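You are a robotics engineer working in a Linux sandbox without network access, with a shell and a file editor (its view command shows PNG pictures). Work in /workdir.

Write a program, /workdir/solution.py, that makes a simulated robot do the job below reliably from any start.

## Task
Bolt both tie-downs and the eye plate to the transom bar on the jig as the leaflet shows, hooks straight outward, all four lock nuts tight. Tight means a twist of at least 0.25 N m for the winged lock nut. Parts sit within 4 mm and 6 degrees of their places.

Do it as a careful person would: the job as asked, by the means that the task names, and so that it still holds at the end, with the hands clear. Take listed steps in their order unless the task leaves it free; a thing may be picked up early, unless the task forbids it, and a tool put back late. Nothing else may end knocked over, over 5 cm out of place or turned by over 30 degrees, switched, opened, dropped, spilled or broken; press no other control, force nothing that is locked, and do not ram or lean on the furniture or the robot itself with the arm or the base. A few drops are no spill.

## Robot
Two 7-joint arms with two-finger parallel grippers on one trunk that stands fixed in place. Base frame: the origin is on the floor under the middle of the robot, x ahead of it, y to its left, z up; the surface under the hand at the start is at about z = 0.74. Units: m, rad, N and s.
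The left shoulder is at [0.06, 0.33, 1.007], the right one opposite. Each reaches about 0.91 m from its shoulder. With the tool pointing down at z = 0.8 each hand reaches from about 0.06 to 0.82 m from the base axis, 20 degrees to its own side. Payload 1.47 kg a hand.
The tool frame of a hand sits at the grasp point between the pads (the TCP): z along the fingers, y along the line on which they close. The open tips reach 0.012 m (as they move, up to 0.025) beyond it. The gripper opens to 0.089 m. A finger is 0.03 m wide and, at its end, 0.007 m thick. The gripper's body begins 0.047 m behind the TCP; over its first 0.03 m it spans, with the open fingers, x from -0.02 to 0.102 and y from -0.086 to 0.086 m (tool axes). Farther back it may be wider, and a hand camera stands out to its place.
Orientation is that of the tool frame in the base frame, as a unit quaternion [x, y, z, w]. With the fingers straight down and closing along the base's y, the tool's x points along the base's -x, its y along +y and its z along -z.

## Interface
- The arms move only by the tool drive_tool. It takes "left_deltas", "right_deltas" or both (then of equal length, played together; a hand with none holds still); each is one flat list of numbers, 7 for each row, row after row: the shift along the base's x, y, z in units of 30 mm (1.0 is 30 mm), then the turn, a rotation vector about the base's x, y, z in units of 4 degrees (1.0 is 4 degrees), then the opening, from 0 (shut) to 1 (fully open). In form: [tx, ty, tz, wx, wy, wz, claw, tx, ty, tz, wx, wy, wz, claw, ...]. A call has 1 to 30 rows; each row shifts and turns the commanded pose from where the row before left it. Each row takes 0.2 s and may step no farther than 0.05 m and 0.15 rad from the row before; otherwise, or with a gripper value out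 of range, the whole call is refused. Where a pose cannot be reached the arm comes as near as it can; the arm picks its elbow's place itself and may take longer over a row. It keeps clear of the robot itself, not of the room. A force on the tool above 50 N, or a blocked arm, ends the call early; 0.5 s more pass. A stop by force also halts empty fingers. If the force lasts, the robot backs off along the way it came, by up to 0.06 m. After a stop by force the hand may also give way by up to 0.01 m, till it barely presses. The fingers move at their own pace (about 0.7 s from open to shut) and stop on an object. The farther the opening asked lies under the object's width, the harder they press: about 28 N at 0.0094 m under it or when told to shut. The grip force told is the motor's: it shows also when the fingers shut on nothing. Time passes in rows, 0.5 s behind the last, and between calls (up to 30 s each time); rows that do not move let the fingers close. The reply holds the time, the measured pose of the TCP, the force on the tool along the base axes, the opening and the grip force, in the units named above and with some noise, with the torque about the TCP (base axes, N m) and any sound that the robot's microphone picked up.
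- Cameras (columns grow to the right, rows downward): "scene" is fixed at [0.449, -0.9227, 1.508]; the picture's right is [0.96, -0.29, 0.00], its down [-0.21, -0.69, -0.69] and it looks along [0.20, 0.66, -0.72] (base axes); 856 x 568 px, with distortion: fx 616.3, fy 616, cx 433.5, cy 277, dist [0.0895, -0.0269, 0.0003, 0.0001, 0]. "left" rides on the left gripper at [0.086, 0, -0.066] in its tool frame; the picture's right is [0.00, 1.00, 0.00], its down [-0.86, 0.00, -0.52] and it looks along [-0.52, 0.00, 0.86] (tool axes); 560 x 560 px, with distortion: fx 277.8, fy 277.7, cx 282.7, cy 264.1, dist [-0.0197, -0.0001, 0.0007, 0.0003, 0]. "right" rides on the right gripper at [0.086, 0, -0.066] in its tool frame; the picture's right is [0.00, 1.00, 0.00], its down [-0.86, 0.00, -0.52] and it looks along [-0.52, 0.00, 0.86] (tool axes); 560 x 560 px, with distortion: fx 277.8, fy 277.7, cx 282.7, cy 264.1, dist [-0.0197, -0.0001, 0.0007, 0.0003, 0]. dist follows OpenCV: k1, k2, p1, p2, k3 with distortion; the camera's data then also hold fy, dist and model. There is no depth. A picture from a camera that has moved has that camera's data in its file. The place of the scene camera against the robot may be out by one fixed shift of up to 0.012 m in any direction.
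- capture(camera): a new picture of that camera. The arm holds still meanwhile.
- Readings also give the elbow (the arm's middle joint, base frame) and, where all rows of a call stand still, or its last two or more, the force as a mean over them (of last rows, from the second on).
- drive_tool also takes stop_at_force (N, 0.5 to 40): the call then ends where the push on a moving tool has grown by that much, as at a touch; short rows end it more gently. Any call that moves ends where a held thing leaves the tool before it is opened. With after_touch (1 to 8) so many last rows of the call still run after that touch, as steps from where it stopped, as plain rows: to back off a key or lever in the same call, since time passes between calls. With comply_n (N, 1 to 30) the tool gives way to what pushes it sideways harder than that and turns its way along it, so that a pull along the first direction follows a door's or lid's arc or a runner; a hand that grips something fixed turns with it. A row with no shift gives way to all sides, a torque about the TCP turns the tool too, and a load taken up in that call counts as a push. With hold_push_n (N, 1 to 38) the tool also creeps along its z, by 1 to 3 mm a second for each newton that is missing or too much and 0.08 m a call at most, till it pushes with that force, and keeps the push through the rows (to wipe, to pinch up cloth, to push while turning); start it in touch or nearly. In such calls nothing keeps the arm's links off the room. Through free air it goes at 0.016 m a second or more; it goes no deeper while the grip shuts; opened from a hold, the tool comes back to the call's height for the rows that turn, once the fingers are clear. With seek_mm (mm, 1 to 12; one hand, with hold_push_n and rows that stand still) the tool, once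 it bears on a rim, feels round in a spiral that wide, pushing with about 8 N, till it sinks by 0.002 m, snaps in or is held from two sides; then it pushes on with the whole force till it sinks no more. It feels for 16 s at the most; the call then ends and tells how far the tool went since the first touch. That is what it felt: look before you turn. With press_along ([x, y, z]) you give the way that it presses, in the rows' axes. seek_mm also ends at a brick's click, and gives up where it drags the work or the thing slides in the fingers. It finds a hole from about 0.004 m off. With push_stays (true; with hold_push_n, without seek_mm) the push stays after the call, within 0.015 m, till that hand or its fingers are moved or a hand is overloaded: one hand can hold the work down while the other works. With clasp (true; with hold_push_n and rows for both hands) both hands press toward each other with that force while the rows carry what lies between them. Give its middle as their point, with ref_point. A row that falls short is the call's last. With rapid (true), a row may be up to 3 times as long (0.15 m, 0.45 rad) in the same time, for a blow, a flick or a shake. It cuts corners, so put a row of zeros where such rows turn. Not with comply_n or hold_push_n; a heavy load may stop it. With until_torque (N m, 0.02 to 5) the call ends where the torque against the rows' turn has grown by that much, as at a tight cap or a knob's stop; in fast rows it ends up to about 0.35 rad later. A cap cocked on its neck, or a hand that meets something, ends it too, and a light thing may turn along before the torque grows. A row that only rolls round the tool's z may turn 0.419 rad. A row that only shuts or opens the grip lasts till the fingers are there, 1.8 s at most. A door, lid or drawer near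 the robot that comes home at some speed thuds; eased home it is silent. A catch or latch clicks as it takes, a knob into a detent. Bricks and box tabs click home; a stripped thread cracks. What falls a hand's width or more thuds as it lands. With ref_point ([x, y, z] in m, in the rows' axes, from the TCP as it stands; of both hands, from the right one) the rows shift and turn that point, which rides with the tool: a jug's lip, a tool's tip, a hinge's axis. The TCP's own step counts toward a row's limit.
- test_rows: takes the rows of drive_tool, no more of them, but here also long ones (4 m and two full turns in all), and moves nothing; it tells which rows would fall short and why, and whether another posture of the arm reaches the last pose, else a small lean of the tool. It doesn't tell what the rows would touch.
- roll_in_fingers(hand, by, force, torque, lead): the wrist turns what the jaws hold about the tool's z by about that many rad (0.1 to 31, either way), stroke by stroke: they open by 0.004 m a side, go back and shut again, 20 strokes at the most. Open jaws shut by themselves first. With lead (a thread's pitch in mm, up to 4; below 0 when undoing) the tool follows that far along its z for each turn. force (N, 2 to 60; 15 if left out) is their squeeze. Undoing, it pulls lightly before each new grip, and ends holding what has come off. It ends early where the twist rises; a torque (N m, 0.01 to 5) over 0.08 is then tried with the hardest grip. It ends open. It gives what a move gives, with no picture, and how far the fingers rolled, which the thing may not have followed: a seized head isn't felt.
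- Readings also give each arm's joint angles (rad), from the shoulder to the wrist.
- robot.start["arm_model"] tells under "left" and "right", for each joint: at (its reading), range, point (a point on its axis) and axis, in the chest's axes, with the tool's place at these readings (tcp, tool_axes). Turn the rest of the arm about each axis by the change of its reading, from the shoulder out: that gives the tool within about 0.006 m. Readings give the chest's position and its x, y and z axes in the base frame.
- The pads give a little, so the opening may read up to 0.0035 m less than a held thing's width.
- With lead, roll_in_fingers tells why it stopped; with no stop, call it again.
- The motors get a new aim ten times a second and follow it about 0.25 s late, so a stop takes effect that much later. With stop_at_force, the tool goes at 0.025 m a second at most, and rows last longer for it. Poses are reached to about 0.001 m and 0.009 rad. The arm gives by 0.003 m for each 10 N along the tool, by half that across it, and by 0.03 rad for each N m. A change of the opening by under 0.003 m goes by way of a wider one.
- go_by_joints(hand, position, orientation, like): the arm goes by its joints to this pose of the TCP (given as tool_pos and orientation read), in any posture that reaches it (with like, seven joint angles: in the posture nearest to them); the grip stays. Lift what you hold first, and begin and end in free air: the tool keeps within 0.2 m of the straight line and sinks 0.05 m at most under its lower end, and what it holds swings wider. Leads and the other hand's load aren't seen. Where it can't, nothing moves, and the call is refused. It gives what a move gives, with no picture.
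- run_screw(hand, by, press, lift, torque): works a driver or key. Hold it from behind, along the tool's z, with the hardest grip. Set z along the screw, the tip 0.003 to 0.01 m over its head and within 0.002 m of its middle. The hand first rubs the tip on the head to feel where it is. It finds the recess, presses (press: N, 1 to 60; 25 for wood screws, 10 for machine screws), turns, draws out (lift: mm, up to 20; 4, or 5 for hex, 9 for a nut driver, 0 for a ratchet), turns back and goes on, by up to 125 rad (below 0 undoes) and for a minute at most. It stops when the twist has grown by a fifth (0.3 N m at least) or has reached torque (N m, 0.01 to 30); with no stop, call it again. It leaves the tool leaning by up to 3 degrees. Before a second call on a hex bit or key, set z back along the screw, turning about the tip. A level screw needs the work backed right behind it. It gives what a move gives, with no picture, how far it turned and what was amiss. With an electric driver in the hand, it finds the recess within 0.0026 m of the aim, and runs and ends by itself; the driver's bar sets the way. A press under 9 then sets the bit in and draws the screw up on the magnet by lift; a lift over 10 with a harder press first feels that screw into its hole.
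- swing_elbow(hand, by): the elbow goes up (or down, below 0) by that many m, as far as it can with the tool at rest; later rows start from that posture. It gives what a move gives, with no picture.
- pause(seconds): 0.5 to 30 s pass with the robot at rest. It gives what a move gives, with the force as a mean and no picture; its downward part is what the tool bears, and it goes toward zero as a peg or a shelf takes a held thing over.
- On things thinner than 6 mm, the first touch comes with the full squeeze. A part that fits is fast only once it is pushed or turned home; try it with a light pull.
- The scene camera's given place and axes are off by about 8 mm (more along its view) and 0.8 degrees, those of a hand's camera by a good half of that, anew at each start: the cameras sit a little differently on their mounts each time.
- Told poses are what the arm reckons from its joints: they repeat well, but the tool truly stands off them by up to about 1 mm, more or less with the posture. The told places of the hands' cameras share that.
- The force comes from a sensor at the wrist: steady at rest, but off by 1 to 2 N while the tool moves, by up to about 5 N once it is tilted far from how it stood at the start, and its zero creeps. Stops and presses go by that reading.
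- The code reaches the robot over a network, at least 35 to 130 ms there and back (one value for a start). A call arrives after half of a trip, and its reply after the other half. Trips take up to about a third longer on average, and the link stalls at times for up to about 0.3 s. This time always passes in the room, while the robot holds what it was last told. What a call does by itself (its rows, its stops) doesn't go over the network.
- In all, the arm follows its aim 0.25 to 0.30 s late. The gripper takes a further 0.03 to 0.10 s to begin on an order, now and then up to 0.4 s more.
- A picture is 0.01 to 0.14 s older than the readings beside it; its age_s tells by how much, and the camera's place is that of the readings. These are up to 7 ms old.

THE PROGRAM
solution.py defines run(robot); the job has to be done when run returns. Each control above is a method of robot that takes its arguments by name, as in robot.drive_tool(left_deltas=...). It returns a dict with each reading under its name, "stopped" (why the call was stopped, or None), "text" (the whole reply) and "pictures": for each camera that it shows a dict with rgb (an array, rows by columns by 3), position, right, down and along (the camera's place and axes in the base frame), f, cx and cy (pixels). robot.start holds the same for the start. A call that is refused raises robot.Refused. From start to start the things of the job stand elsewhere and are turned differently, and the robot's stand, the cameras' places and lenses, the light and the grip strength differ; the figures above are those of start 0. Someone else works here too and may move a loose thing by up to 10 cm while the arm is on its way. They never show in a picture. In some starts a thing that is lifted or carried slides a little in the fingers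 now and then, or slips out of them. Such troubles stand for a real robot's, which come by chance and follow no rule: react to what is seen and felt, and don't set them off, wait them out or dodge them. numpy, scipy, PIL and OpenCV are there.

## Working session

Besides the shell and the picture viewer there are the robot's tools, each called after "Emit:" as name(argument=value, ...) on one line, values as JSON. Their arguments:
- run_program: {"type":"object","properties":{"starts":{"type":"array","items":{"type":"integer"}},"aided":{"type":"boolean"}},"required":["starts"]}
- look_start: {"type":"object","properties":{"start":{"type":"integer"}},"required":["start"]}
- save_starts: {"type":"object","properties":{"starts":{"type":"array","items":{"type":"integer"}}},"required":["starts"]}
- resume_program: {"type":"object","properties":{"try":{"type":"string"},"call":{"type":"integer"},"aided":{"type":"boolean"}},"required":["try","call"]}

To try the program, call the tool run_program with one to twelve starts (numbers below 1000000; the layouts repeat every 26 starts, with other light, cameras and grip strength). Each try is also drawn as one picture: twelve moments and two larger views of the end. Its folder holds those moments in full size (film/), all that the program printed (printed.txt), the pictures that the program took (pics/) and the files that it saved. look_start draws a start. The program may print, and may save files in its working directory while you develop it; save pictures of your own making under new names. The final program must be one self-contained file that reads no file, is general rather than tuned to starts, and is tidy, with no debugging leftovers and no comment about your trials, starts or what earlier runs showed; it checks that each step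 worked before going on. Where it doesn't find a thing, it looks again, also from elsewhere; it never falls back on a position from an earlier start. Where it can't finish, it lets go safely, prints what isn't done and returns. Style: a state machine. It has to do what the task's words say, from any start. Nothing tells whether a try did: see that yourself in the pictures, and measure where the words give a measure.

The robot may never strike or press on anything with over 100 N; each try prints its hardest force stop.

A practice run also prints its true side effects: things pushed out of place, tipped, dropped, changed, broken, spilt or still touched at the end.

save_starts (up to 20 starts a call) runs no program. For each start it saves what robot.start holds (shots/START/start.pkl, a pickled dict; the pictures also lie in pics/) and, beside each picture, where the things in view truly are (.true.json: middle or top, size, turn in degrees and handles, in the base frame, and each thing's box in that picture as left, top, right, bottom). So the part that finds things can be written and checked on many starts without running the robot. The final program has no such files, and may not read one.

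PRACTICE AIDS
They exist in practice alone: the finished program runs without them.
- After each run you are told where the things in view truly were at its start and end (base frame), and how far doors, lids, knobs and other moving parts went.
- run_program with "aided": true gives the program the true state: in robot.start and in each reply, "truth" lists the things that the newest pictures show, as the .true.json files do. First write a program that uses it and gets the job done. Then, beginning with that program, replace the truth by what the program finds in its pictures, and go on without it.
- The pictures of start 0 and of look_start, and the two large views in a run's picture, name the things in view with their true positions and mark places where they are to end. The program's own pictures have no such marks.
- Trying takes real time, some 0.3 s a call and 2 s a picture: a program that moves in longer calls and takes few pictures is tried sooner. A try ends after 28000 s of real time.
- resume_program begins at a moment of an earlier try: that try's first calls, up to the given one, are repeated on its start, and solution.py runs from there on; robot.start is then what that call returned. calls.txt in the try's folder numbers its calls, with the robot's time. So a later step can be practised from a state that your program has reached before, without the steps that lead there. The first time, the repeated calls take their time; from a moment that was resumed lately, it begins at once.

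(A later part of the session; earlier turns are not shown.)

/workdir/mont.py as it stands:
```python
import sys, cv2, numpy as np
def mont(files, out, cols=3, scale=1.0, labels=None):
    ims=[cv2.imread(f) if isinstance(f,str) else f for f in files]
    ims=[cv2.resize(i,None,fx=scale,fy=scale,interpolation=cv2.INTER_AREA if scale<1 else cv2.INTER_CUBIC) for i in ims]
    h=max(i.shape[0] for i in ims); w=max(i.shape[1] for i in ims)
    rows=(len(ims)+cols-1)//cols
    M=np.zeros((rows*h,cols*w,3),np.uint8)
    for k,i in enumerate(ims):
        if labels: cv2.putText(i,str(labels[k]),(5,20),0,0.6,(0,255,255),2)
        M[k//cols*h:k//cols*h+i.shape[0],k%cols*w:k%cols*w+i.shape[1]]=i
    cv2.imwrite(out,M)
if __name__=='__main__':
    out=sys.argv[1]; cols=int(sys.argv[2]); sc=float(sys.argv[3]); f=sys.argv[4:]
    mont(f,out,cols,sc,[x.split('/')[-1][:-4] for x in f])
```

View /workdir/view/a.png

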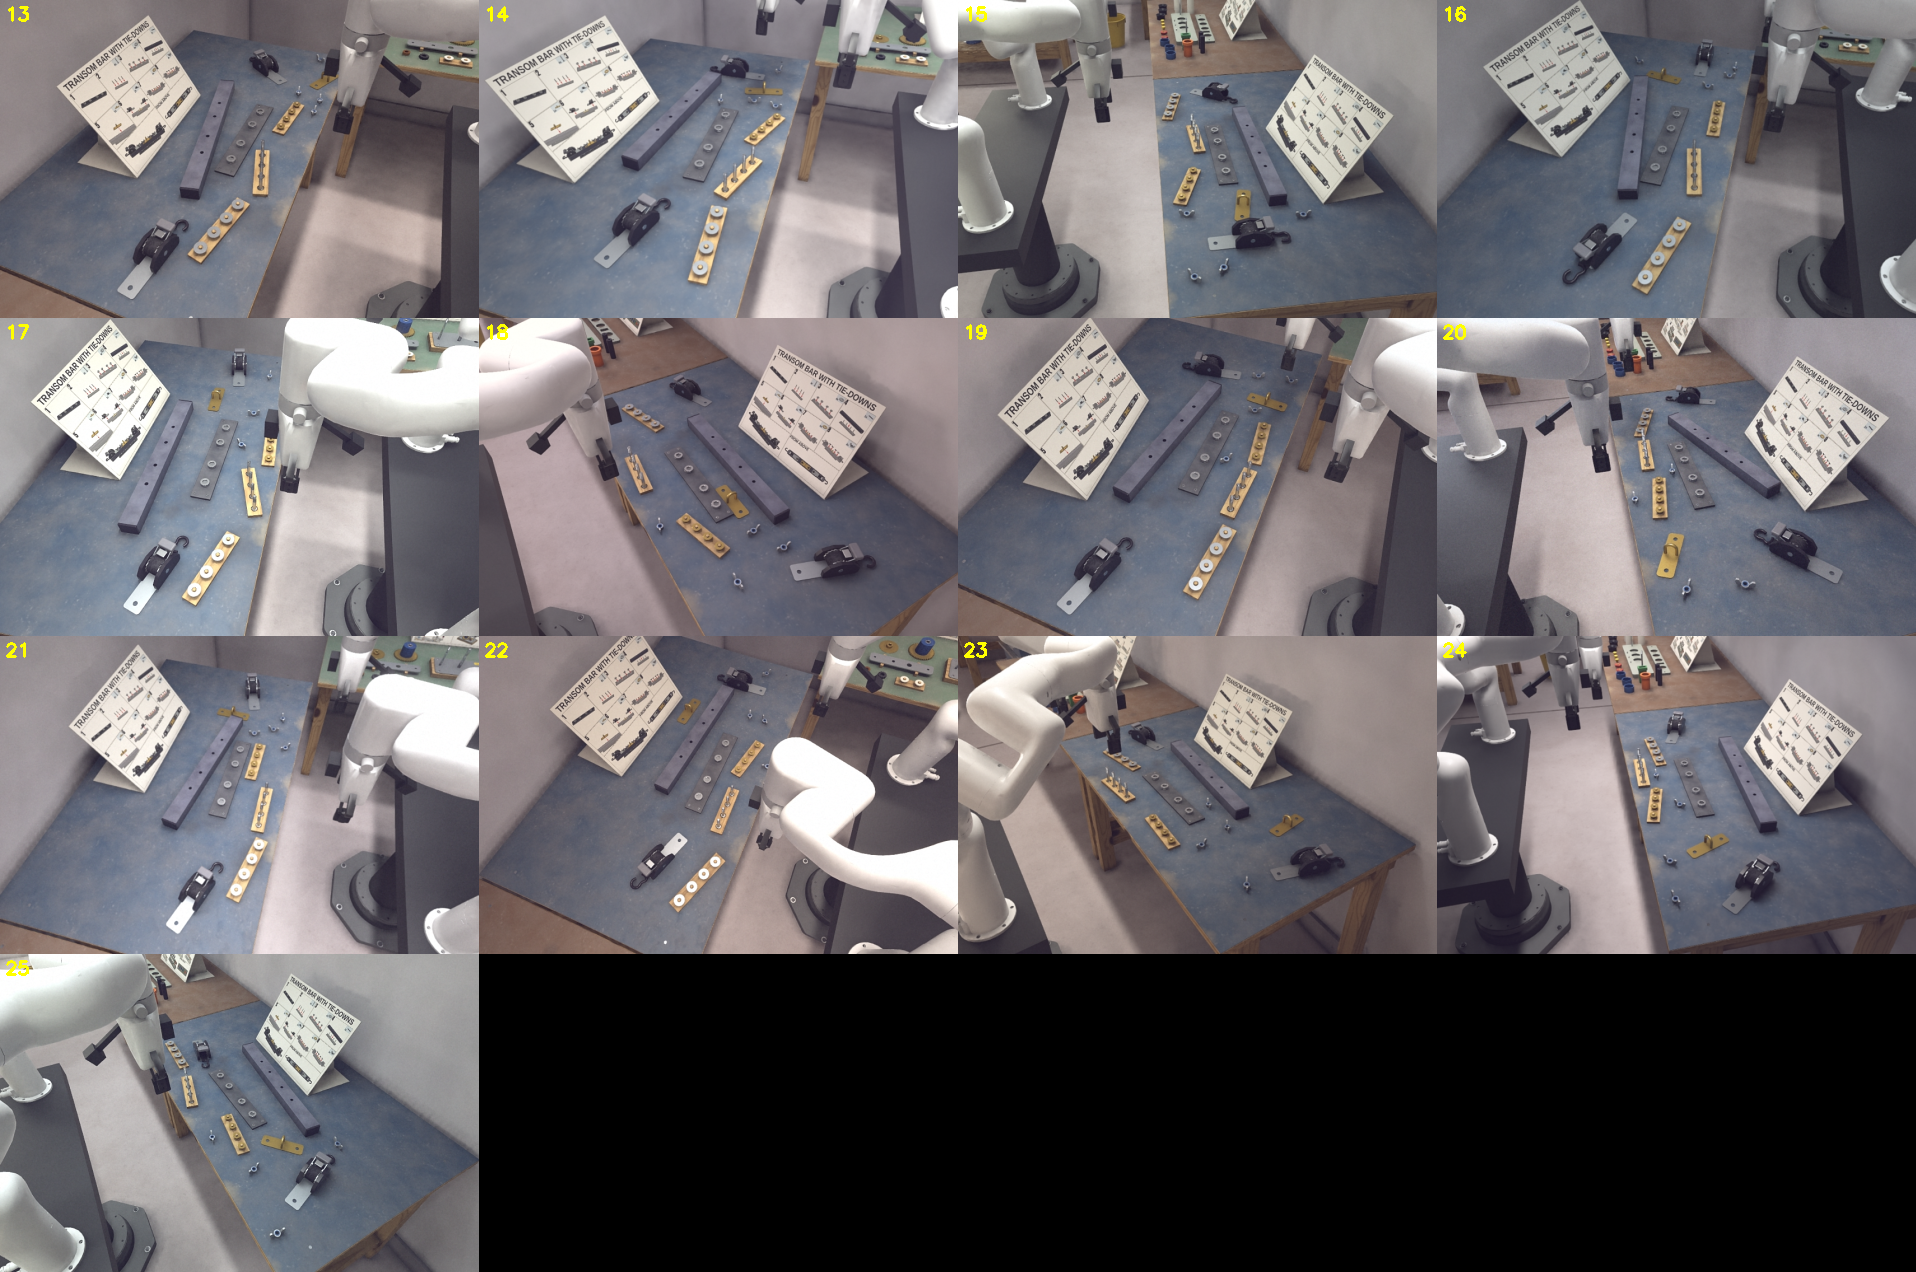

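```bash
cd /workdir; cat > lib0.py <<'E'
import numpy as np, cv2, pickle
from scipy.spatial.transform import Rotation as Rot
DOWN=np.array([[-1.,0,0],[0,1,0],[0,0,-1]])
def Rz(a): return Rot.from_euler('z',a).as_matrix()
def Ry(a): return Rot.from_euler('y',a).as_matrix()
def Rx(a): return Rot.from_euler('x',a).as_matrix()
D=np.radians
class Bot:
    def __init__(s,robot):
        s.r=robot; s.last=robot.start; s.claw={'left':1.,'right':1.}; s.n=0
    def pose(s,h): return np.array(s.last[h+'_tool_pos']), Rot.from_quat(s.last[h+'_orientation']).as_matrix()
    def call(s,name,**k):
        r=getattr(s.r,name)(**k)
        if 'left_tool_pos' in r: s.last=r
        return r
    def show(s,h,tag=''):
        r=s.last
        p,R=s.pose(h)
        print(tag,'t',r['time_s'],h,np.round(p,4),np.round(Rot.from_matrix(R@DOWN.T).as_rotvec(degrees=True),2),'F',r[h+'_ft_force'],'T',r[h+'_wrist_torque'],'w',r[h+'_grip_width'],r[h+'_grip_force'],r['stopped'],list(r['pictures']))
    def rows(s,h,p,R=None,claw=None,step=0.04,turn=0.13):
        p0,R0=s.pose(h)
        if claw is not None: s.claw[h]=claw
        d=np.array(p)-p0; w=Rot.from_matrix(R@R0.T).as_rotvec() if R is not None else np.zeros(3)
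        n=int(max(1,np.ceil(np.linalg.norm(d)/step),np.ceil(np.linalg.norm(w)/turn)))
        return [list(d/n/0.03)+list(w/n/D(4))+[s.claw[h]]]*n
    def drive(s,h,rows,**k):
        for i in range(0,len(rows),30):
            r=s.call('drive_tool',**{h+'_deltas':[float(x) for row in rows[i:i+30] for x in row]},**k)
            if r['stopped']: break
        return r
    def go(s,h,p,R=None,claw=None,step=0.04,turn=0.13,**k):
        return s.drive(h,s.rows(h,p,R,claw,step,turn),**k)
    def grip(s,h,claw):
        s.claw[h]=claw
        return s.drive(h,[[0]*6+[claw]])
    def pic(s,c,name=None):
        r=s.call('capture',camera=c); p=r['pictures'][c]
        if name: pickle.dump(dict(p,state={k:v for k,v in r.items() if k not in('pictures',)}),open(name+'.pkl','wb'))
        return p
    def cam_at(s,h,target,R,dist):
        along=R@np.array([-0.518,0,0.855]); c=np.array(target)-along*dist
        return c-R@np.array([0.086,0,-0.066])
E
cat > exp1.py <<'E'
def run(robot):
    b=Bot(robot)
    r=b.go('left',[0.45,0.40,1.05],DOWN); b.show('left'); print(r['text'])
    print([k for k in r])
    R=Ry(D(-25))@DOWN
    r=b.go('right',b.cam_at('right',[1.02,-0.11,0.88],R,0.32),R); b.show('right')
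    r=b.call('capture',camera='right'); print(r['text']); print(list(r))
    b.pic('scene')
    for z,x in [(0.92,1.06),(0.83,1.0)]:
        for y in [-0.27,-0.17,-0.07,0.03]:
            b.go('right',b.cam_at('right',[x-0.08*(y+0.11),y,z],R,0.18),R); b.show('right'); b.pic('right')
    print(robot.test_rows(right_deltas=[10,0,0,0,0,0,1]))
E
cat lib0.py exp1.py > solution.py
```

```text
(no output)
```

Emit:
run_program(starts=[0], aided=true)

```text
start 0: the program ran to its end; ended at 13 s after 21 calls; force stops 0; side effects: none; picture: runs/003_start0/film.png
truly, at the start (base frame, m): short hex bolt middle [0.574, 0.068, 0.777], turned -88.0 degrees; wide backing washer middle [0.567, 0.323, 0.76], turned -96.0 degrees; small gold washer middle [0.56, -0.134, 0.76], turned -86.0 degrees; short hex bolt middle [0.575, 0.026, 0.777], turned -88.0 degrees; wide backing washer middle [0.562, 0.273, 0.76], turned -96.0 degrees; small gold washer middle [0.563, -0.177, 0.76], turned -86.0 degrees; short hex bolt middle [0.576, -0.016, 0.777], turned -88.0 degrees; wide backing washer middle [0.557, 0.224, 0.76], turned -96.0 degrees; small gold washer middle [0.567, -0.22, 0.76], turned -86.0 degrees; short hex bolt middle [0.577, -0.058, 0.777], turned -88.0 degrees; wide backing washer middle [0.552, 0.174, 0.76], turned -96.0 degrees; small gold washer middle [0.57, -0.263, 0.76], turned -86.0 degrees; transom bar middle [0.806, -0.095, 0.759], turned -90.0 degrees; gold eye plate middle [0.831, -0.463, 0.761], turned 62.0 degrees; retractable tie-down middle [0.701, 0.31, 0.771], turned 71.0 degrees; retractable tie-down middle [0.81, -0.614, 0.771], turned -18.0 degrees
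truly, at the end (base frame, m): short hex bolt middle [0.574, 0.068, 0.777], turned -88.0 degrees; wide backing washer middle [0.567, 0.323, 0.76], turned -96.0 degrees; small gold washer middle [0.56, -0.134, 0.76], turned -86.0 degrees; short hex bolt middle [0.575, 0.026, 0.777], turned -88.0 degrees; wide backing washer middle [0.562, 0.273, 0.76], turned -96.0 degrees; small gold washer middle [0.563, -0.177, 0.76], turned -86.0 degrees; short hex bolt middle [0.576, -0.016, 0.777], turned -88.0 degrees; wide backing washer middle [0.557, 0.224, 0.76], turned -96.0 degrees; small gold washer middle [0.567, -0.22, 0.76], turned -86.0 degrees; short hex bolt middle [0.577, -0.058, 0.777], turned -88.0 degrees; wide backing washer middle [0.552, 0.174, 0.76], turned -96.0 degrees; small gold washer middle [0.57, -0.263, 0.76], turned -86.0 degrees; transom bar middle [0.806, -0.095, 0.759], turned -90.0 degrees; gold eye plate middle [0.831, -0.463, 0.761], turned 62.0 degrees; retractable tie-down middle [0.701, 0.31, 0.771], turned 71.0 degrees; retractable tie-down middle [0.81, -0.614, 0.771], turned -18.0 degrees
the shoulder); short by 0.299 m and 0.0 rad; no clear posture reaches the last pose from here)', 'truth': [{'name': 'short hex bolt', 'centre': [0.574, 0.068, 0.777], 'size': [0.014, 0.016, 0.063], 'yaw': -88.0, 'tilt': 0, 'foot_top_z': [0.746, 0.809]}, {'name': 'wide backing washer', 'centre': [0.567, 0.323, 0.76], 'size': [0.03, 0.032, 0.002], 'yaw': -96.0, 'tilt': 0, 'foot_top_z': [0.759, 0.761]}, {'name': 'small gold washer', 'centre': [0.56, -0.134, 0.76], 'size': [0.023, 0.024, 0.002], 'yaw': -86.0, 'tilt': 0, 'foot_top_z': [0.759, 0.761]}, {'name': 'short hex bolt', 'centre': [0.575, 0.026, 0.777], 'size': [0.014, 0.016, 0.063], 'yaw': -88.0, 'tilt':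 0, 'foot_top_z': [0.746, 0.809]}, {'name': 'wide backing washer', 'centre': [0.562, 0.273, 0.76], 'size': [0.03, 0.032, 0.002], 'yaw': -96.0, 'tilt': 0, 'foot_top_z': [0.759, 0.761]}, {'name': 'small gold washer', 'centre': [0.563, -0.177, 0.76], 'size': [0.023, 0.024, 0.002], 'yaw': -86.0, 'tilt': 0, 'foot_top_z': [0.759, 0.761]}, {'name': 'short hex bolt', 'centre': [0.576, -0.016, 0.777], 'size': [0.014, 0.016, 0.063], 'yaw': -88.0, 'tilt': 0, 'foot_top_z': [0.746, 0.809]}, {'name': 'wide backing washer', 'centre': [0.557, 0.224, 0.76], 'size': [0.03, 0.032, 0.002], 'yaw': -96.0, 'tilt': 0, 'foot_top_z': [0.759, 0.761]}, {'name': 'small gold washer', 'centre': [0.567, -0.22, 0.76], 'size': [0.023, 0.024, 0.002], 'yaw': -86.0, 'tilt': 0, 'foot_top_z': [0.759, 0.761]}, {'name': 'short hex bolt', 'centre': [0.577, -0.058, 0.777], 'size': [0.014, 0.016, 0.063], 'yaw': -88.0, 'tilt': 0, 'foot_top_z': [0.746, 0.809]}, {'name': 'wide backing washer', 'centre': [0.552, 0.174, 0.76], 'size': [0.03, 0.032, 0.002], 'yaw': -96.0, 'tilt': 0, 'foot_top_z': [0.759, 0.761]}, {'name': 'small gold washer', 'centre': [0.57, -0.263, 0.76], 'size': [0.023, 0.024, 0.002], 'yaw': -86.0, 'tilt': 0, 'foot_top_z': [0.759, 0.761]}, {'name': 'transom bar', 'centre': [0.806, -0.095, 0.759], 'size': [0.52, 0.05, 0.038], 'yaw': -90.0, 'tilt': 0, 'foot_top_z': [0.74, 0.778]}, {'name': 'gold eye plate', 'centre': [0.831, -0.463, 0.761], 'size': [0.132, 0.04, 0.041], 'yaw': 62.0, 'tilt': 0, 'foot_top_z': [0.74, 0.781]}, {'name': 'retractable tie-down', 'centre': [0.701, 0.31, 0.771], 'size': [0.216, 0.056, 0.062], 'yaw': 71.0, 'tilt': 0, 'foot_top_z': [0.74, 0.802]}, {'name': 'retractable tie-down', 'centre': [0.81, -0.614, 0.771], 'size': [0.216, 0.056, 0.062], 'yaw': -18.0, 'tilt': 0, 'foot_top_z':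 [0.74, 0.802]}], 'pictures': {}}
```

```bash
cd /workdir; ls runs/003_start0 runs/003_start0/pics; cut -c1-600 runs/003_start0/printed.txt; cat runs/003_start0/calls.txt | cut -c1-200; python3 mont.py view/a.png 2 1.5 runs/003_start0/pics/*right.png
```

```text
runs/003_start0:
calls.txt
film
film.png
pics
printed.txt
solution.py

runs/003_start0/pics:
000_left.json
000_left.png
000_right.json
000_right.png
000_scene.json
000_scene.png
004_right.json
004_right.png
005_scene.json
005_scene.png
007_right.json
007_right.png
009_right.json
009_right.png
011_right.json
011_right.png
013_right.json
013_right.png
015_right.json
015_right.png
018_right.json
018_right.png
020_right.json
020_right.png
022_right.json
022_right.png
 t 2.4 left [0.4502 0.4001 1.0503] [-0.11  0.   -0.11] F [-0.2, 0.3, 0.2] T [-0.06, -0.02, 0.01] w 0.0888 0.1 None []
time_s: 2.4
left_tool_pos: [0.4502, 0.4001, 1.0503]
left_orientation: [0.001, 1.0, -0.001, 0.0]
left_ft_force: [-0.2, 0.3, 0.2]
left_wrist_torque: [-0.06, -0.02, 0.01]
left_grip_width: 0.0888
left_grip_force: 0.1
left_joint angles: [0.75, -0.417, -0.77, 2.08, -0.288, 1.377, -3.061]
left_elbow: [0.0231, 0.414, 1.2901]
right_tool_pos: [0.5752, -0.2995, 1.0163]
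right_orientation: [0.001, 1.0, 0.0, 0.0]
right_ft_force: [0.2, 0.0, 0.0]
right_wrist_torque: [0.0, 0.03, 0.01]
right_grip_width: 0.0888
right_grip_force: 0.1
right_joint angles: [2.018, -0.695, -1.55, 1.698, -0.698, 1.485, -2.595]
right_elbow: [0.1881, -0.476, 1.233]
left joints allow a turn about the tool's z of: [0.698, -6.283]
chest position: [0.0, 0.0, 1.0072]
chest axes: [[1.0, 0.0, 0.0], [0.0, 1.0, 0.0], [0.0, 0.0, 1.0]]
['stopped', 'text', 'time_s', 'left_tool_pos', 'left_orientation', 'left_ft_force', 'left_wrist_torque', 'left_grip_width', 'left_grip_force', 'left_joint angles', 'left_elbow', 'right_tool_pos', 'right_orientation', 'right_ft_force', 'right_wrist_torque', 'right_grip_width', 'right_grip_force', 'right_joint angles', 'right_elbow', "left joints allow a turn about the tool's z of", 'chest position', 'chest axes', 'truth', 'pictures']
 t 5.0 right [ 0.7894 -0.1568  1.0286] [  0.23 -19.23   0.  ] F [-0.2, -0.2, -0.1] T [0.02, -0.02, 0.0] w 0.0888 0.0 None []
taken
['stopped', 'text', 'taken', 'truth', 'pictures']
 t 6.0 right [ 0.792  -0.1591  1.0286] [  0.12 -19.58   0.  ] F [-0.2, -0.2, 0.1] T [0.02, -0.03, 0.01] w 0.0888 0.1 None []
 t 6.9 right [ 0.7937 -0.159   1.0274] [  0.12 -19.58   0.  ] F [0.0, 0.0, 0.1] T [-0.01, -0.01, 0.01] w 0.0888 0.1 None []
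 t 7.8 right [ 0.7948 -0.1583  1.027 ] [  0.12 -19.58   0.  ] F [-0.3, 0.1, 0.0] T [-0.02, -0.04, 0.0] w 0.0888 0.0 None []
 t 8.6 right [ 0.796  -0.1569  1.026 ] [  0.46 -20.28   0.  ] F [-0.1, 0.1, 0.2] T [-0.01, 0.0, 0.0] w 0.0888 0.0 None []
 t 9.5 right [ 0.8017 -0.1627  1.021 ] [  0.23 -20.73   0.  ] F [-0.1, 0.2, 0.1] T [-0.03, 0.0, -0.02] w 0.0888 0.0 None []
 t 10.5 right [ 0.8051 -0.1629  1.0174] [  0.23 -20.73   0.  ] F [-0.4, 0.2, 0.2] T [-0.02, -0.06, -0.02] w 0.0888 0.0 None []
 t 11.5 right [ 0.8067 -0.1609  1.0141] [  0.23 -21.32   0.  ] F [-0.3, 0.0, 0.2] T [-0.01, -0.03, 0.0] w 0.0888 0.0 None []
 t 12.4 right [ 0.8076 -0.1581  1.0123] [  0.81 -21.56   0.  ] F [-0.2, 0.1, 0.2] T [0.0, -0.01, 0.0] w 0.0888 0.0 None []
{'stopped': None, 'text': 'right hand would fall short: row 1 (row 1: joint 1 at its end (1 is at the shoulder); short by 0.299 m and 0.0 rad; no clear posture reaches the last pose from here)', 'right hand would fall short': 'row 1 (row 1: joint 1 at its end (1 is at the shoulder); short by 0.299 m and 0.0 rad; no clear posture reaches the last pose from here)', 'truth': [{'name': 'short hex bolt', 'centre': [0.574, 0.068, 0.777], 'size': [0.014, 0.016, 0.063], 'yaw': -88.0, 'tilt': 0, 'foot_top_z': [0.746, 0.809]}, {'name': 'wide backing washer', 'centre': [0.567, 0.323, 0.76], 'size': [0.03
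1 2.4 s drive_tool
2 5.0 s drive_tool
3 5.1 s capture
4 5.2 s capture
5 6.0 s drive_tool
6 6.0 s capture
7 6.9 s drive_tool
8 6.9 s capture
9 7.8 s drive_tool
10 7.8 s capture
11 8.6 s drive_tool
12 8.7 s capture
13 9.5 s drive_tool
14 9.6 s capture
15 10.5 s drive_tool
16 10.6 s capture
17 11.5 s drive_tool
18 11.6 s capture
19 12.4 s drive_tool
20 12.5 s capture
21 12.5 s test_rows
```

```bash
cd /workdir; python3 mont.py view/a.png 2 1.7 runs/003_start0/pics/022_right.png runs/003_start0/pics/005_scene.png
```

```text
(no output)
```

View /workdir/view/a.png

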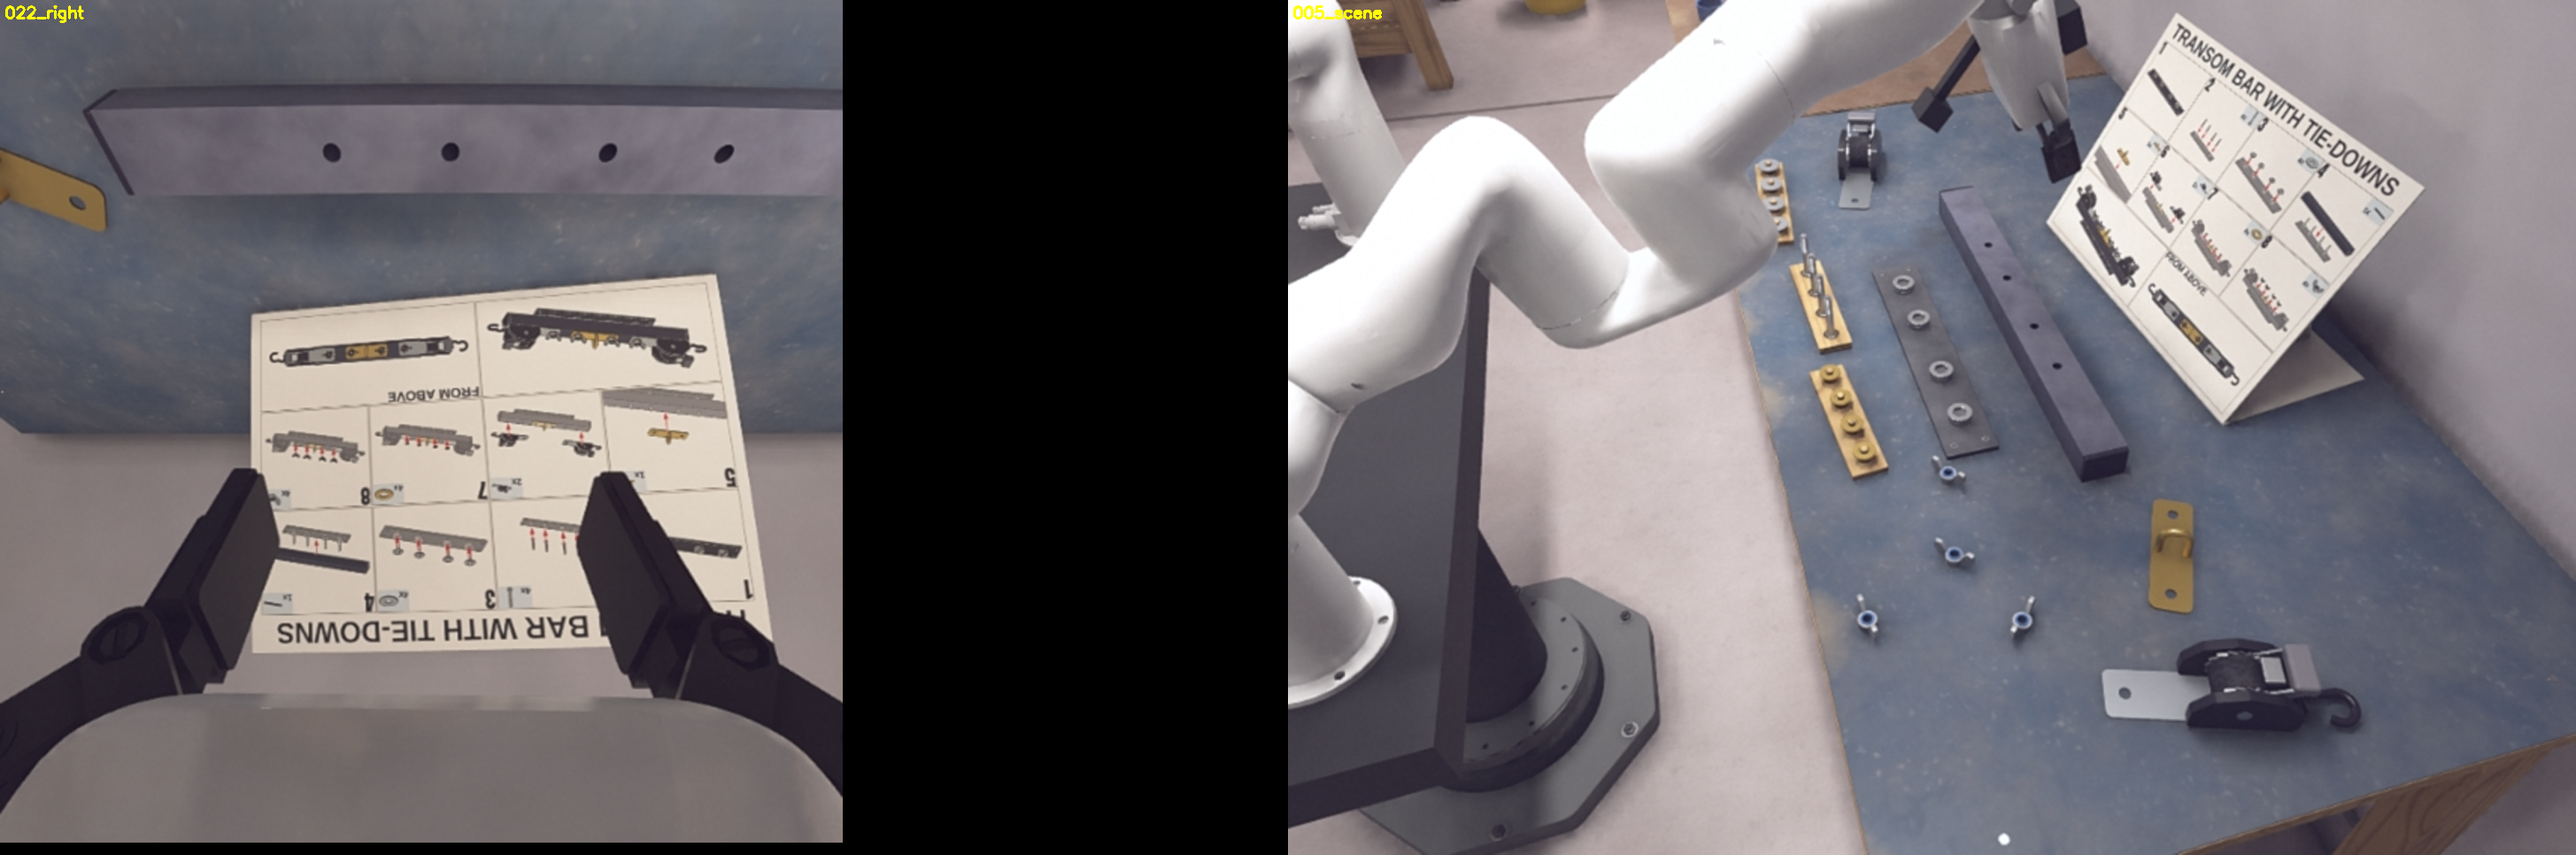

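```bash
cd /workdir; pip list 2>/dev/null | head -40; which gcc g++ cc; cat > kin0.py <<'E'
class Kin:
    def __init__(s,start,h):
        m=start['arm_model'][h]; s.h=h
        s.at=np.array(m['at']); s.lim=np.array(m['range']); s.pt=np.array(m['point'])+start['chest position']
        s.ax=np.array(m['axis']); s.ax/=np.linalg.norm(s.ax,axis=1)[:,None]
        s.tcp=np.array(m['tcp'])+start['chest position']; s.R0=Rot.from_matrix(np.array(m['tool_axes']).T).as_matrix()
        s.sh=s.pt[0]
    def fk(s,q,jac=False):
        R=np.eye(3); t=np.zeros(3); P=[];A=[]
        for i in range(7):
            P.append(R@s.pt[i]+t); A.append(R@s.ax[i])
            Ri=cv2.Rodrigues(s.ax[i]*(q[i]-s.at[i]))[0]
            t=t+R@(s.pt[i]-Ri@s.pt[i]); R=R@Ri
        p=R@s.tcp+t
        if not jac: return p,R@s.R0
        P=np.array(P);A=np.array(A)
        return p,R@s.R0,np.vstack([np.cross(A,p-P).T,A.T]),P
    def ik(s,p,R,q0=None):
        if q0 is None:
            sg=1 if s.h=='right' else -1
            az=np.arctan2(*(np.array(p)-s.sh)[[1,0]])
            q0=np.array([sg*az,-0.6,0,1.4,0,1.2,0])
            _,R1=s.fk(q0); x=R1.T@R[:,0]; q0[6]=sg*np.arctan2(x[1],x[0])
        q=np.array(q0,float)
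        for it in range(100):
            pp,RR,J,_=s.fk(q,True)
            e=np.r_[p-pp,0.3*cv2.Rodrigues(R@RR.T)[0].ravel()]; J=J*np.array([1,1,1,.3,.3,.3])[:,None]
            if np.linalg.norm(e)<1e-5: break
            W=np.array([1,1,.1,1,1,1,1])
            dq=W*(J.T@np.linalg.solve((J*W)@J.T+1e-4*np.eye(6),e))
            q=np.clip(q+dq*min(1,0.3/np.abs(dq).max()),s.lim[:,0]+.02,s.lim[:,1]-.02)
        return q,np.linalg.norm(e)
E
cat > t.py <<'E'
exec(open('lib0.py').read()); exec(open('kin0.py').read())
np.set_printoptions(precision=3,suppress=True)
s=pickle.load(open('shots/0/start.pkl','rb'))
for h in ['left','right']:
    k=Kin(s,h)
    p,R,J,P=k.fk(np.zeros(7),True); print(p,R,P,J[3:].T,sep='\n')
    for i in [1,2,3]:
        s2=pickle.load(open(f'shots/{i}/start.pkl','rb'))
        print(k.fk(s2[h+'_joint angles'])[0], s2[h+'_tool_pos'], s2[h+'_joint angles'])
    for x in [.5,.6,.7,.75,.78,.8]:
        print(x,k.ik(np.array([x,k.sh[1],.78]),Rz(D(180))@DOWN))
E
python3 t.py
```

```text
[-0.041  0.33   1.889]
[[-1. -0. -0.]
 [ 0. -1.  0.]
 [-0.  0.  1.]]
[[ 0.06   0.33   1.007]
 [ 0.06   0.33   1.007]
 [ 0.06   0.33   1.3  ]
 [ 0.113  0.33   1.3  ]
 [ 0.035  0.33   1.643]
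 [ 0.035  0.33   1.643]
 [-0.041  0.33   1.74 ]]
[[ 0.  0. -1.]
 [-0.  1.  0.]
 [ 0. -0. -1.]
 [ 0.  1. -0.]
 [ 0. -0. -1.]
 [ 0.  1. -0.]
 [ 0. -0. -1.]]
[0.374 0.116 1.072] [0.374, 0.1164, 1.0719] [1.061, -0.367, -0.38, 2.077, -0.136, 1.408, -2.416]
[0.447 0.119 0.981] [0.4474, 0.1187, 0.9812] [0.552, -0.103, -0.051, 2.114, -0.005, 1.131, -2.639]
[0.445 0.125 0.994] [0.4456, 0.1243, 0.9944] [0.705, -0.127, -0.204, 2.1, -0.03, 1.168, -2.63]
0.5 (array([-0.   ,  0.238, -0.   ,  2.359,  0.   ,  0.545, -0.   ]), np.float64(6.7894766742918366e-06))
0.6 (array([-0.   ,  0.494, -0.   ,  1.953,  0.   ,  0.695,  0.   ]), np.float64(1.5528823011419844e-06))
0.7 (array([ 0.   ,  0.794, -0.   ,  1.436,  0.   ,  0.912,  0.   ]), np.float64(4.961187874521494e-07))
0.75 (array([ 0.   ,  1.005, -0.   ,  1.058, -0.   ,  1.079,  0.   ]), np.float64(7.033109321016124e-07))
0.78 (array([ 0.   ,  1.235, -0.   ,  0.637, -0.   ,  1.27 ,  0.   ]), np.float64(3.489061534771526e-06))
0.8 (array([ 0.   ,  1.325, -0.   ,  0.472,  0.   ,  1.336, -0.   ]), np.float64(0.016760114838570712))
[-0.041 -0.33   1.889]
[[-1.  0. -0.]
 [-0. -1. -0.]
 [-0. -0.  1.]]
[[ 0.06  -0.33   1.007]
 [ 0.06  -0.33   1.007]
 [ 0.06  -0.33   1.3  ]
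 [ 0.113 -0.33   1.3  ]
 [ 0.035 -0.33   1.643]
 [ 0.035 -0.33   1.643]
 [-0.041 -0.33   1.74 ]]
[[ 0.  0.  1.]
 [ 0.  1.  0.]
 [ 0. -0.  1.]
 [ 0.  1.  0.]
 [-0. -0.  1.]
 [-0.  1.  0.]
 [-0. -0.  1.]]
[ 0.42  -0.196  1.061] [0.4195, -0.1957, 1.061] [1.417, -0.532, -0.824, 2.082, -0.386, 1.45, -2.424]
[ 0.428 -0.175  1.045] [0.4281, -0.1753, 1.0445] [1.468, -0.468, -0.874, 2.084, -0.36, 1.382, -2.421]
[ 0.411 -0.211  1.065] [0.411, -0.2117, 1.065] [1.381, -0.588, -0.792, 2.105, -0.408, 1.484, -2.424]
0.5 (array([ 0.   ,  0.239,  0.   ,  2.358, -0.   ,  0.545,  0.   ]), np.float64(6.726933391639317e-06))
0.6 (array([ 0.   ,  0.494,  0.   ,  1.952, -0.   ,  0.695,  0.   ]), np.float64(1.5504635388498177e-06))
0.7 (array([ 0.   ,  0.794,  0.   ,  1.435, -0.   ,  0.912,  0.   ]), np.float64(4.953329213213498e-07))
0.75 (array([ 0.   ,  1.005,  0.   ,  1.057, -0.   ,  1.08 ,  0.   ]), np.float64(7.004312944146188e-07))
0.78 (array([ 0.   ,  1.235,  0.   ,  0.636, -0.   ,  1.271,  0.   ]), np.float64(4.741540438513328e-06))
0.8 (array([-0.   ,  1.325,  0.001,  0.474, -0.001,  1.335,  0.   ]), np.float64(0.016780247062765857))which: no gcc in (/usr/local/sbin:/usr/local/bin:/usr/sbin:/usr/bin:/sbin:/bin)
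which: no g++ in (/usr/local/sbin:/usr/local/bin:/usr/sbin:/usr/bin:/sbin:/bin)
which: no cc in (/usr/local/sbin:/usr/local/bin:/usr/sbin:/usr/bin:/sbin:/bin)
```

Emit:
look_start(start=24)

```text
time_s: 0.0
left_tool_pos: [0.456, 0.0771, 1.0126]
left_orientation: [0.001, 1.0, 0.0, 0.0]
left_ft_force: [0.0, 0.0, 0.0]
left_wrist_torque: [0.0, 0.0, 0.0]
left_grip_width: 0.0888
left_grip_force: 0.0
left_joint angles: [0.482, -0.024, 0.086, 1.937, 0.002, 1.229, -2.576]
left_elbow: [0.098, 0.3053, 1.3011]
right_tool_pos: [0.3812, -0.2624, 1.0899]
right_orientation: [0.001, 1.0, 0.0, 0.001]
right_ft_force: [0.0, 0.0, 0.0]
right_wrist_torque: [0.0, 0.0, 0.0]
right_grip_width: 0.0888
right_grip_force: 0.2
right_joint angles: [1.295, -0.763, -0.705, 2.131, -0.468, 1.632, -2.428]
right_elbow: [0.0449, -0.5061, 1.2459]
chest position: [0.0002, -0.0, 1.007]
chest axes: [[1.0, -0.0004, 0.0], [0.0004, 1.0, 0.0], [0.0, 0.0, 1.0]]
pictures: runs/004_start24/pics/000_scene.png, runs/004_start24/pics/000_right.png, runs/004_start24/pics/000_left.png
```

View /workdir/runs/004_start24/pics/000_scene.png

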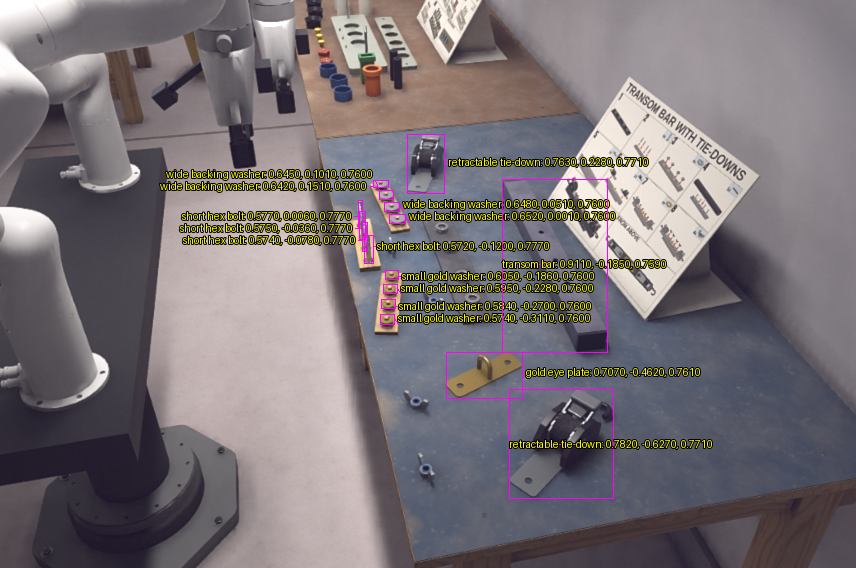

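```bash
cd /workdir; cat > exp2.py <<'E'
def ori(az,tilt,spin=0):
    # camera on the far side at spin 0
    return Rz(az)@Ry(-tilt)@Rz(np.pi+spin)@DOWN
def run(robot):
    b=Bot(robot); K={h:Kin(robot.start,h) for h in ['left','right']}
    pics=[]
    def snap(h,tag):
        p=b.pic(h); p=dict(p); p['tag']=tag; p['hand']=h; p['tcp']=b.pose(h); p['width']=b.last[h+'_grip_width']; pics.append(p)
    def jgo(h,p,R):
        q,e=K[h].ik(np.array(p),R)
        if e>1e-3: print('unreach',p,e); return False
        try:
            b.call('go_by_joints',hand=h,position=list(map(float,p)),orientation=list(map(float,Rot.from_matrix(R).as_quat())),like=list(map(float,q)))
        except robot.Refused as ex:
            print('refused',ex); return False
        b.show(h,'J'); print('   ',np.round(q,2),b.last[h+'_joint angles'],b.last['stopped']); return True
    def lgo(h,p,R):
        q,e=K[h].ik(np.array(p),R)
        if e>1e-3: print('unreach',p,e); return False
        b.go(h,p,R); b.show(h,'L'); print('   ',np.round(p,4),np.round(q,2),b.last[h+'_joint angles']); return True
    def az(h,t): return np.arctan2(t[1]-K[h].sh[1],t[0]-0.06)
    def view(h,t,dist,tilt=31,spin=0,tag=''):
        R=ori(az(h,t),D(tilt),D(spin)); p=b.cam_at(h,t,R,dist)
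        if p[2]<0.84: p[2]=0.84
        if lgo(h,p,R): snap(h,tag)
    jgo('left',[0.45,0.45,1.0],ori(0.3,0))
    jgo('right',[0.5,-0.35,1.0],ori(0,0))
    snap('right','home')
    for w in [0.5,0.2,0.0,1.0]:
        b.grip('right',w); b.show('right'); snap('right','fingers')
    h='right'
    for y in [-0.55,-0.35,-0.15,0.05]:
        view(h,[0.70,y,0.74],0.36,tag='survey')
    for t,tag in [([0.67,-0.02,0.745],'jig'),([0.575,0.0,0.76],'bolts'),([0.67,-0.17,0.745],'jig'),([0.565,-0.2,0.76],'gold'),([0.8,-0.17,0.76],'bar'),([0.6,-0.4,0.74],'nuts'),([0.83,-0.46,0.74],'eye'),([0.78,-0.6,0.76],'td')]:
        view(h,t,0.2,tag=tag)
        view(h,t,0.2,tilt=10,tag=tag)
    lgo(h,[0.5,-0.45,0.95],ori(0,0))
    h='left'
    for y in [0.45,0.25]:
        view(h,[0.70,y,0.74],0.36,tag='survey')
    for t,tag in [([0.70,0.31,0.76],'td'),([0.56,0.25,0.76],'wide')]:
        view(h,t,0.2,tag=tag); view(h,t,0.2,tilt=0,tag=tag); view(h,t,0.2,tilt=0,spin=90,tag=tag);view(h,t,0.2,tilt=0,tag=tag)
    pickle.dump(pics,open('pics.pkl','wb'))
E
cat lib0.py kin0.py exp2.py > solution.py
```

```text
(no output)
```

Emit:
run_program(starts=[0])

```text
start 0: the program ran to its end; ended at 73 s after 68 calls; force stops 0; side effects: none; picture: runs/005_start0/film.png
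truly, at the start (base frame, m): short hex bolt middle [0.574, 0.068, 0.777], turned -88.0 degrees; wide backing washer middle [0.567, 0.323, 0.76], turned -96.0 degrees; small gold washer middle [0.56, -0.134, 0.76], turned -86.0 degrees; short hex bolt middle [0.575, 0.026, 0.777], turned -88.0 degrees; wide backing washer middle [0.562, 0.273, 0.76], turned -96.0 degrees; small gold washer middle [0.563, -0.177, 0.76], turned -86.0 degrees; short hex bolt middle [0.576, -0.016, 0.777], turned -88.0 degrees; wide backing washer middle [0.557, 0.224, 0.76], turned -96.0 degrees; small gold washer middle [0.567, -0.22, 0.76], turned -86.0 degrees; short hex bolt middle [0.577, -0.058, 0.777], turned -88.0 degrees; wide backing washer middle [0.552, 0.174, 0.76], turned -96.0 degrees; small gold washer middle [0.57, -0.263, 0.76], turned -86.0 degrees; transom bar middle [0.806, -0.095, 0.759], turned -90.0 degrees; gold eye plate middle [0.831, -0.463, 0.761], turned 62.0 degrees; retractable tie-down middle [0.701, 0.31, 0.771], turned 71.0 degrees; retractable tie-down middle [0.81, -0.614, 0.771], turned -18.0 degrees
truly, at the end (base frame, m): short hex bolt middle [0.574, 0.068, 0.777], turned -88.0 degrees; wide backing washer middle [0.567, 0.323, 0.76], turned -96.0 degrees; wide backing washer middle [0.562, 0.273, 0.76], turned -96.0 degrees; small gold washer middle [0.563, -0.177, 0.76], turned -86.0 degrees; wide backing washer middle [0.557, 0.224, 0.76], turned -96.0 degrees; small gold washer middle [0.567, -0.22, 0.76], turned -86.0 degrees; wide backing washer middle [0.552, 0.174, 0.76], turned -96.0 degrees; small gold washer middle [0.57, -0.263, 0.76], turned -86.0 degrees; transom bar middle [0.806, -0.095, 0.759], turned -90.0 degrees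; gold eye plate middle [0.831, -0.463, 0.761], turned 62.0 degrees; retractable tie-down middle [0.701, 0.31, 0.771], turned 71.0 degrees; retractable tie-down middle [0.81, -0.614, 0.771], turned -18.0 degrees; winged lock nut middle [0.624, -0.41, 0.751], turned 133.0 degrees; winged lock nut middle [0.662, -0.497, 0.751], turned -137.0 degrees; winged lock nut middle [0.649, -0.31, 0.751], turned 124.0 degrees; winged lock nut middle [0.527, -0.456, 0.751], turned -82.0 degrees
, 2.122, 0.009, 1.047, -0.276]
L t 49.9 left [0.6624 0.443  0.9983] [  45.14    4.09 -163.51] F [-0.5, 0.5, -0.2] T [-0.06, -0.1, -0.04] w 0.0888 0.0 None []
    [0.6622 0.4429 0.999 ] [-0.19  0.13 -0.    2.01  0.    0.46 -0.  ] [-0.197, 0.133, 0.01, 2.009, 0.0, 0.461, 0.0]
L t 51.5 left [0.662  0.2548 0.9991] [-46.29   2.95 166.79] F [-0.1, 1.0, 0.4] T [-0.12, 0.01, -0.07] w 0.0888 0.1 None []
    [0.6619 0.2548 0.999 ] [ 0.12  0.11 -0.    2.03  0.    0.45 -0.  ] [-0.026, 0.112, 0.154, 2.035, -0.037, 0.454, 0.026]
L t 53.3 left [0.6609 0.3113 0.8589] [-47.6    0.36 171.69] F [-0.4, 0.4, 0.4] T [-0.05, -0.01, -0.01] w 0.0888 0.0 None []
    [0.661  0.3112 0.8591] [ 0.03  0.34 -0.    2.18  0.    0.08 -0.  ] [-0.026, 0.342, 0.045, 2.182, -0.112, 0.077, 0.087]
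L t 55.0 left [0.7178 0.3087 0.8658] [ -0.18   0.36 178.17] F [-0.3, 0.6, 0.1] T [-0.07, -0.05, 0.01] w 0.0888 0.1 None []
    [0.7176 0.3095 0.865 ] [ 0.03  0.75 -0.    1.25 -0.    1.14  0.  ] [-0.052, 0.754, 0.127, 1.251, -0.091, 1.14, 0.045]
L t 58.2 left [0.7007 0.3285 0.8642] [ -0.13  -0.26 -91.46] F [-0.3, 0.4, 0.0] T [-0.06, -0.06, 0.0] w 0.0888 0.1 None []
    [0.7005 0.3276 0.865 ] [ 0.01  0.68 -0.    1.37  0.    1.09  1.54] [0.122, 0.688, -0.171, 1.374, 0.126, 1.091, 1.475]
L t 61.5 left [0.7177 0.3099 0.8657] [ -0.36  -0.18 178.17] F [-0.2, 0.5, 0.3] T [-0.07, -0.03, 0.03] w 0.0888 0.1 None []
    [0.7176 0.3095 0.865 ] [ 0.03  0.75 -0.    1.25 -0.    1.14  0.  ] [-0.042, 0.752, 0.11, 1.255, -0.084, 1.136, 0.042]
L t 64.2 left [0.5218 0.2547 0.8582] [-45.49   3.26 164.98] F [-0.3, 1.1, 0.3] T [-0.15, -0.01, -0.06] w 0.0888 0.1 None []
    [0.5215 0.2562 0.8591] [ 0.16 -0.01 -0.    2.68  0.   -0.07 -0.  ] [-0.056, -0.005, 0.197, 2.672, -0.11, -0.063, 0.091]
L t 66.7 left [0.5768 0.2475 0.8652] [ -0.34   0.34 170.94] F [-0.2, 0.4, 0.3] T [-0.06, -0.02, 0.02] w 0.0888 0.0 None []
    [0.5774 0.2472 0.865 ] [ 0.16  0.3  -0.    1.97  0.    0.87  0.  ] [-0.023, 0.295, 0.192, 1.981, -0.068, 0.867, 0.045]
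L t 70.0 left [0.5625 0.2673 0.8662] [ -0.13  -0.13 -99.08] F [-0.3, 0.4, 0.4] T [-0.06, -0.04, 0.0] w 0.0888 0.1 None []
    [0.5628 0.2674 0.865 ] [ 0.13  0.24 -0.    2.05  0.    0.85  1.54] [0.138, 0.241, -0.014, 2.046, 0.007, 0.855, 1.529]
L t 73.2 left [0.5769 0.2483 0.8638] [ 0.0000e+00 -1.7000e-01  1.7071e+02] F [-0.2, 0.5, 0.4] T [-0.06, -0.04, 0.01] w 0.0888 0.1 None []
    [0.5774 0.2472 0.865 ] [ 0.16  0.3  -0.    1.97  0.    0.87  0.  ] [-0.007, 0.298, 0.175, 1.977, -0.07, 0.871, 0.045]
```

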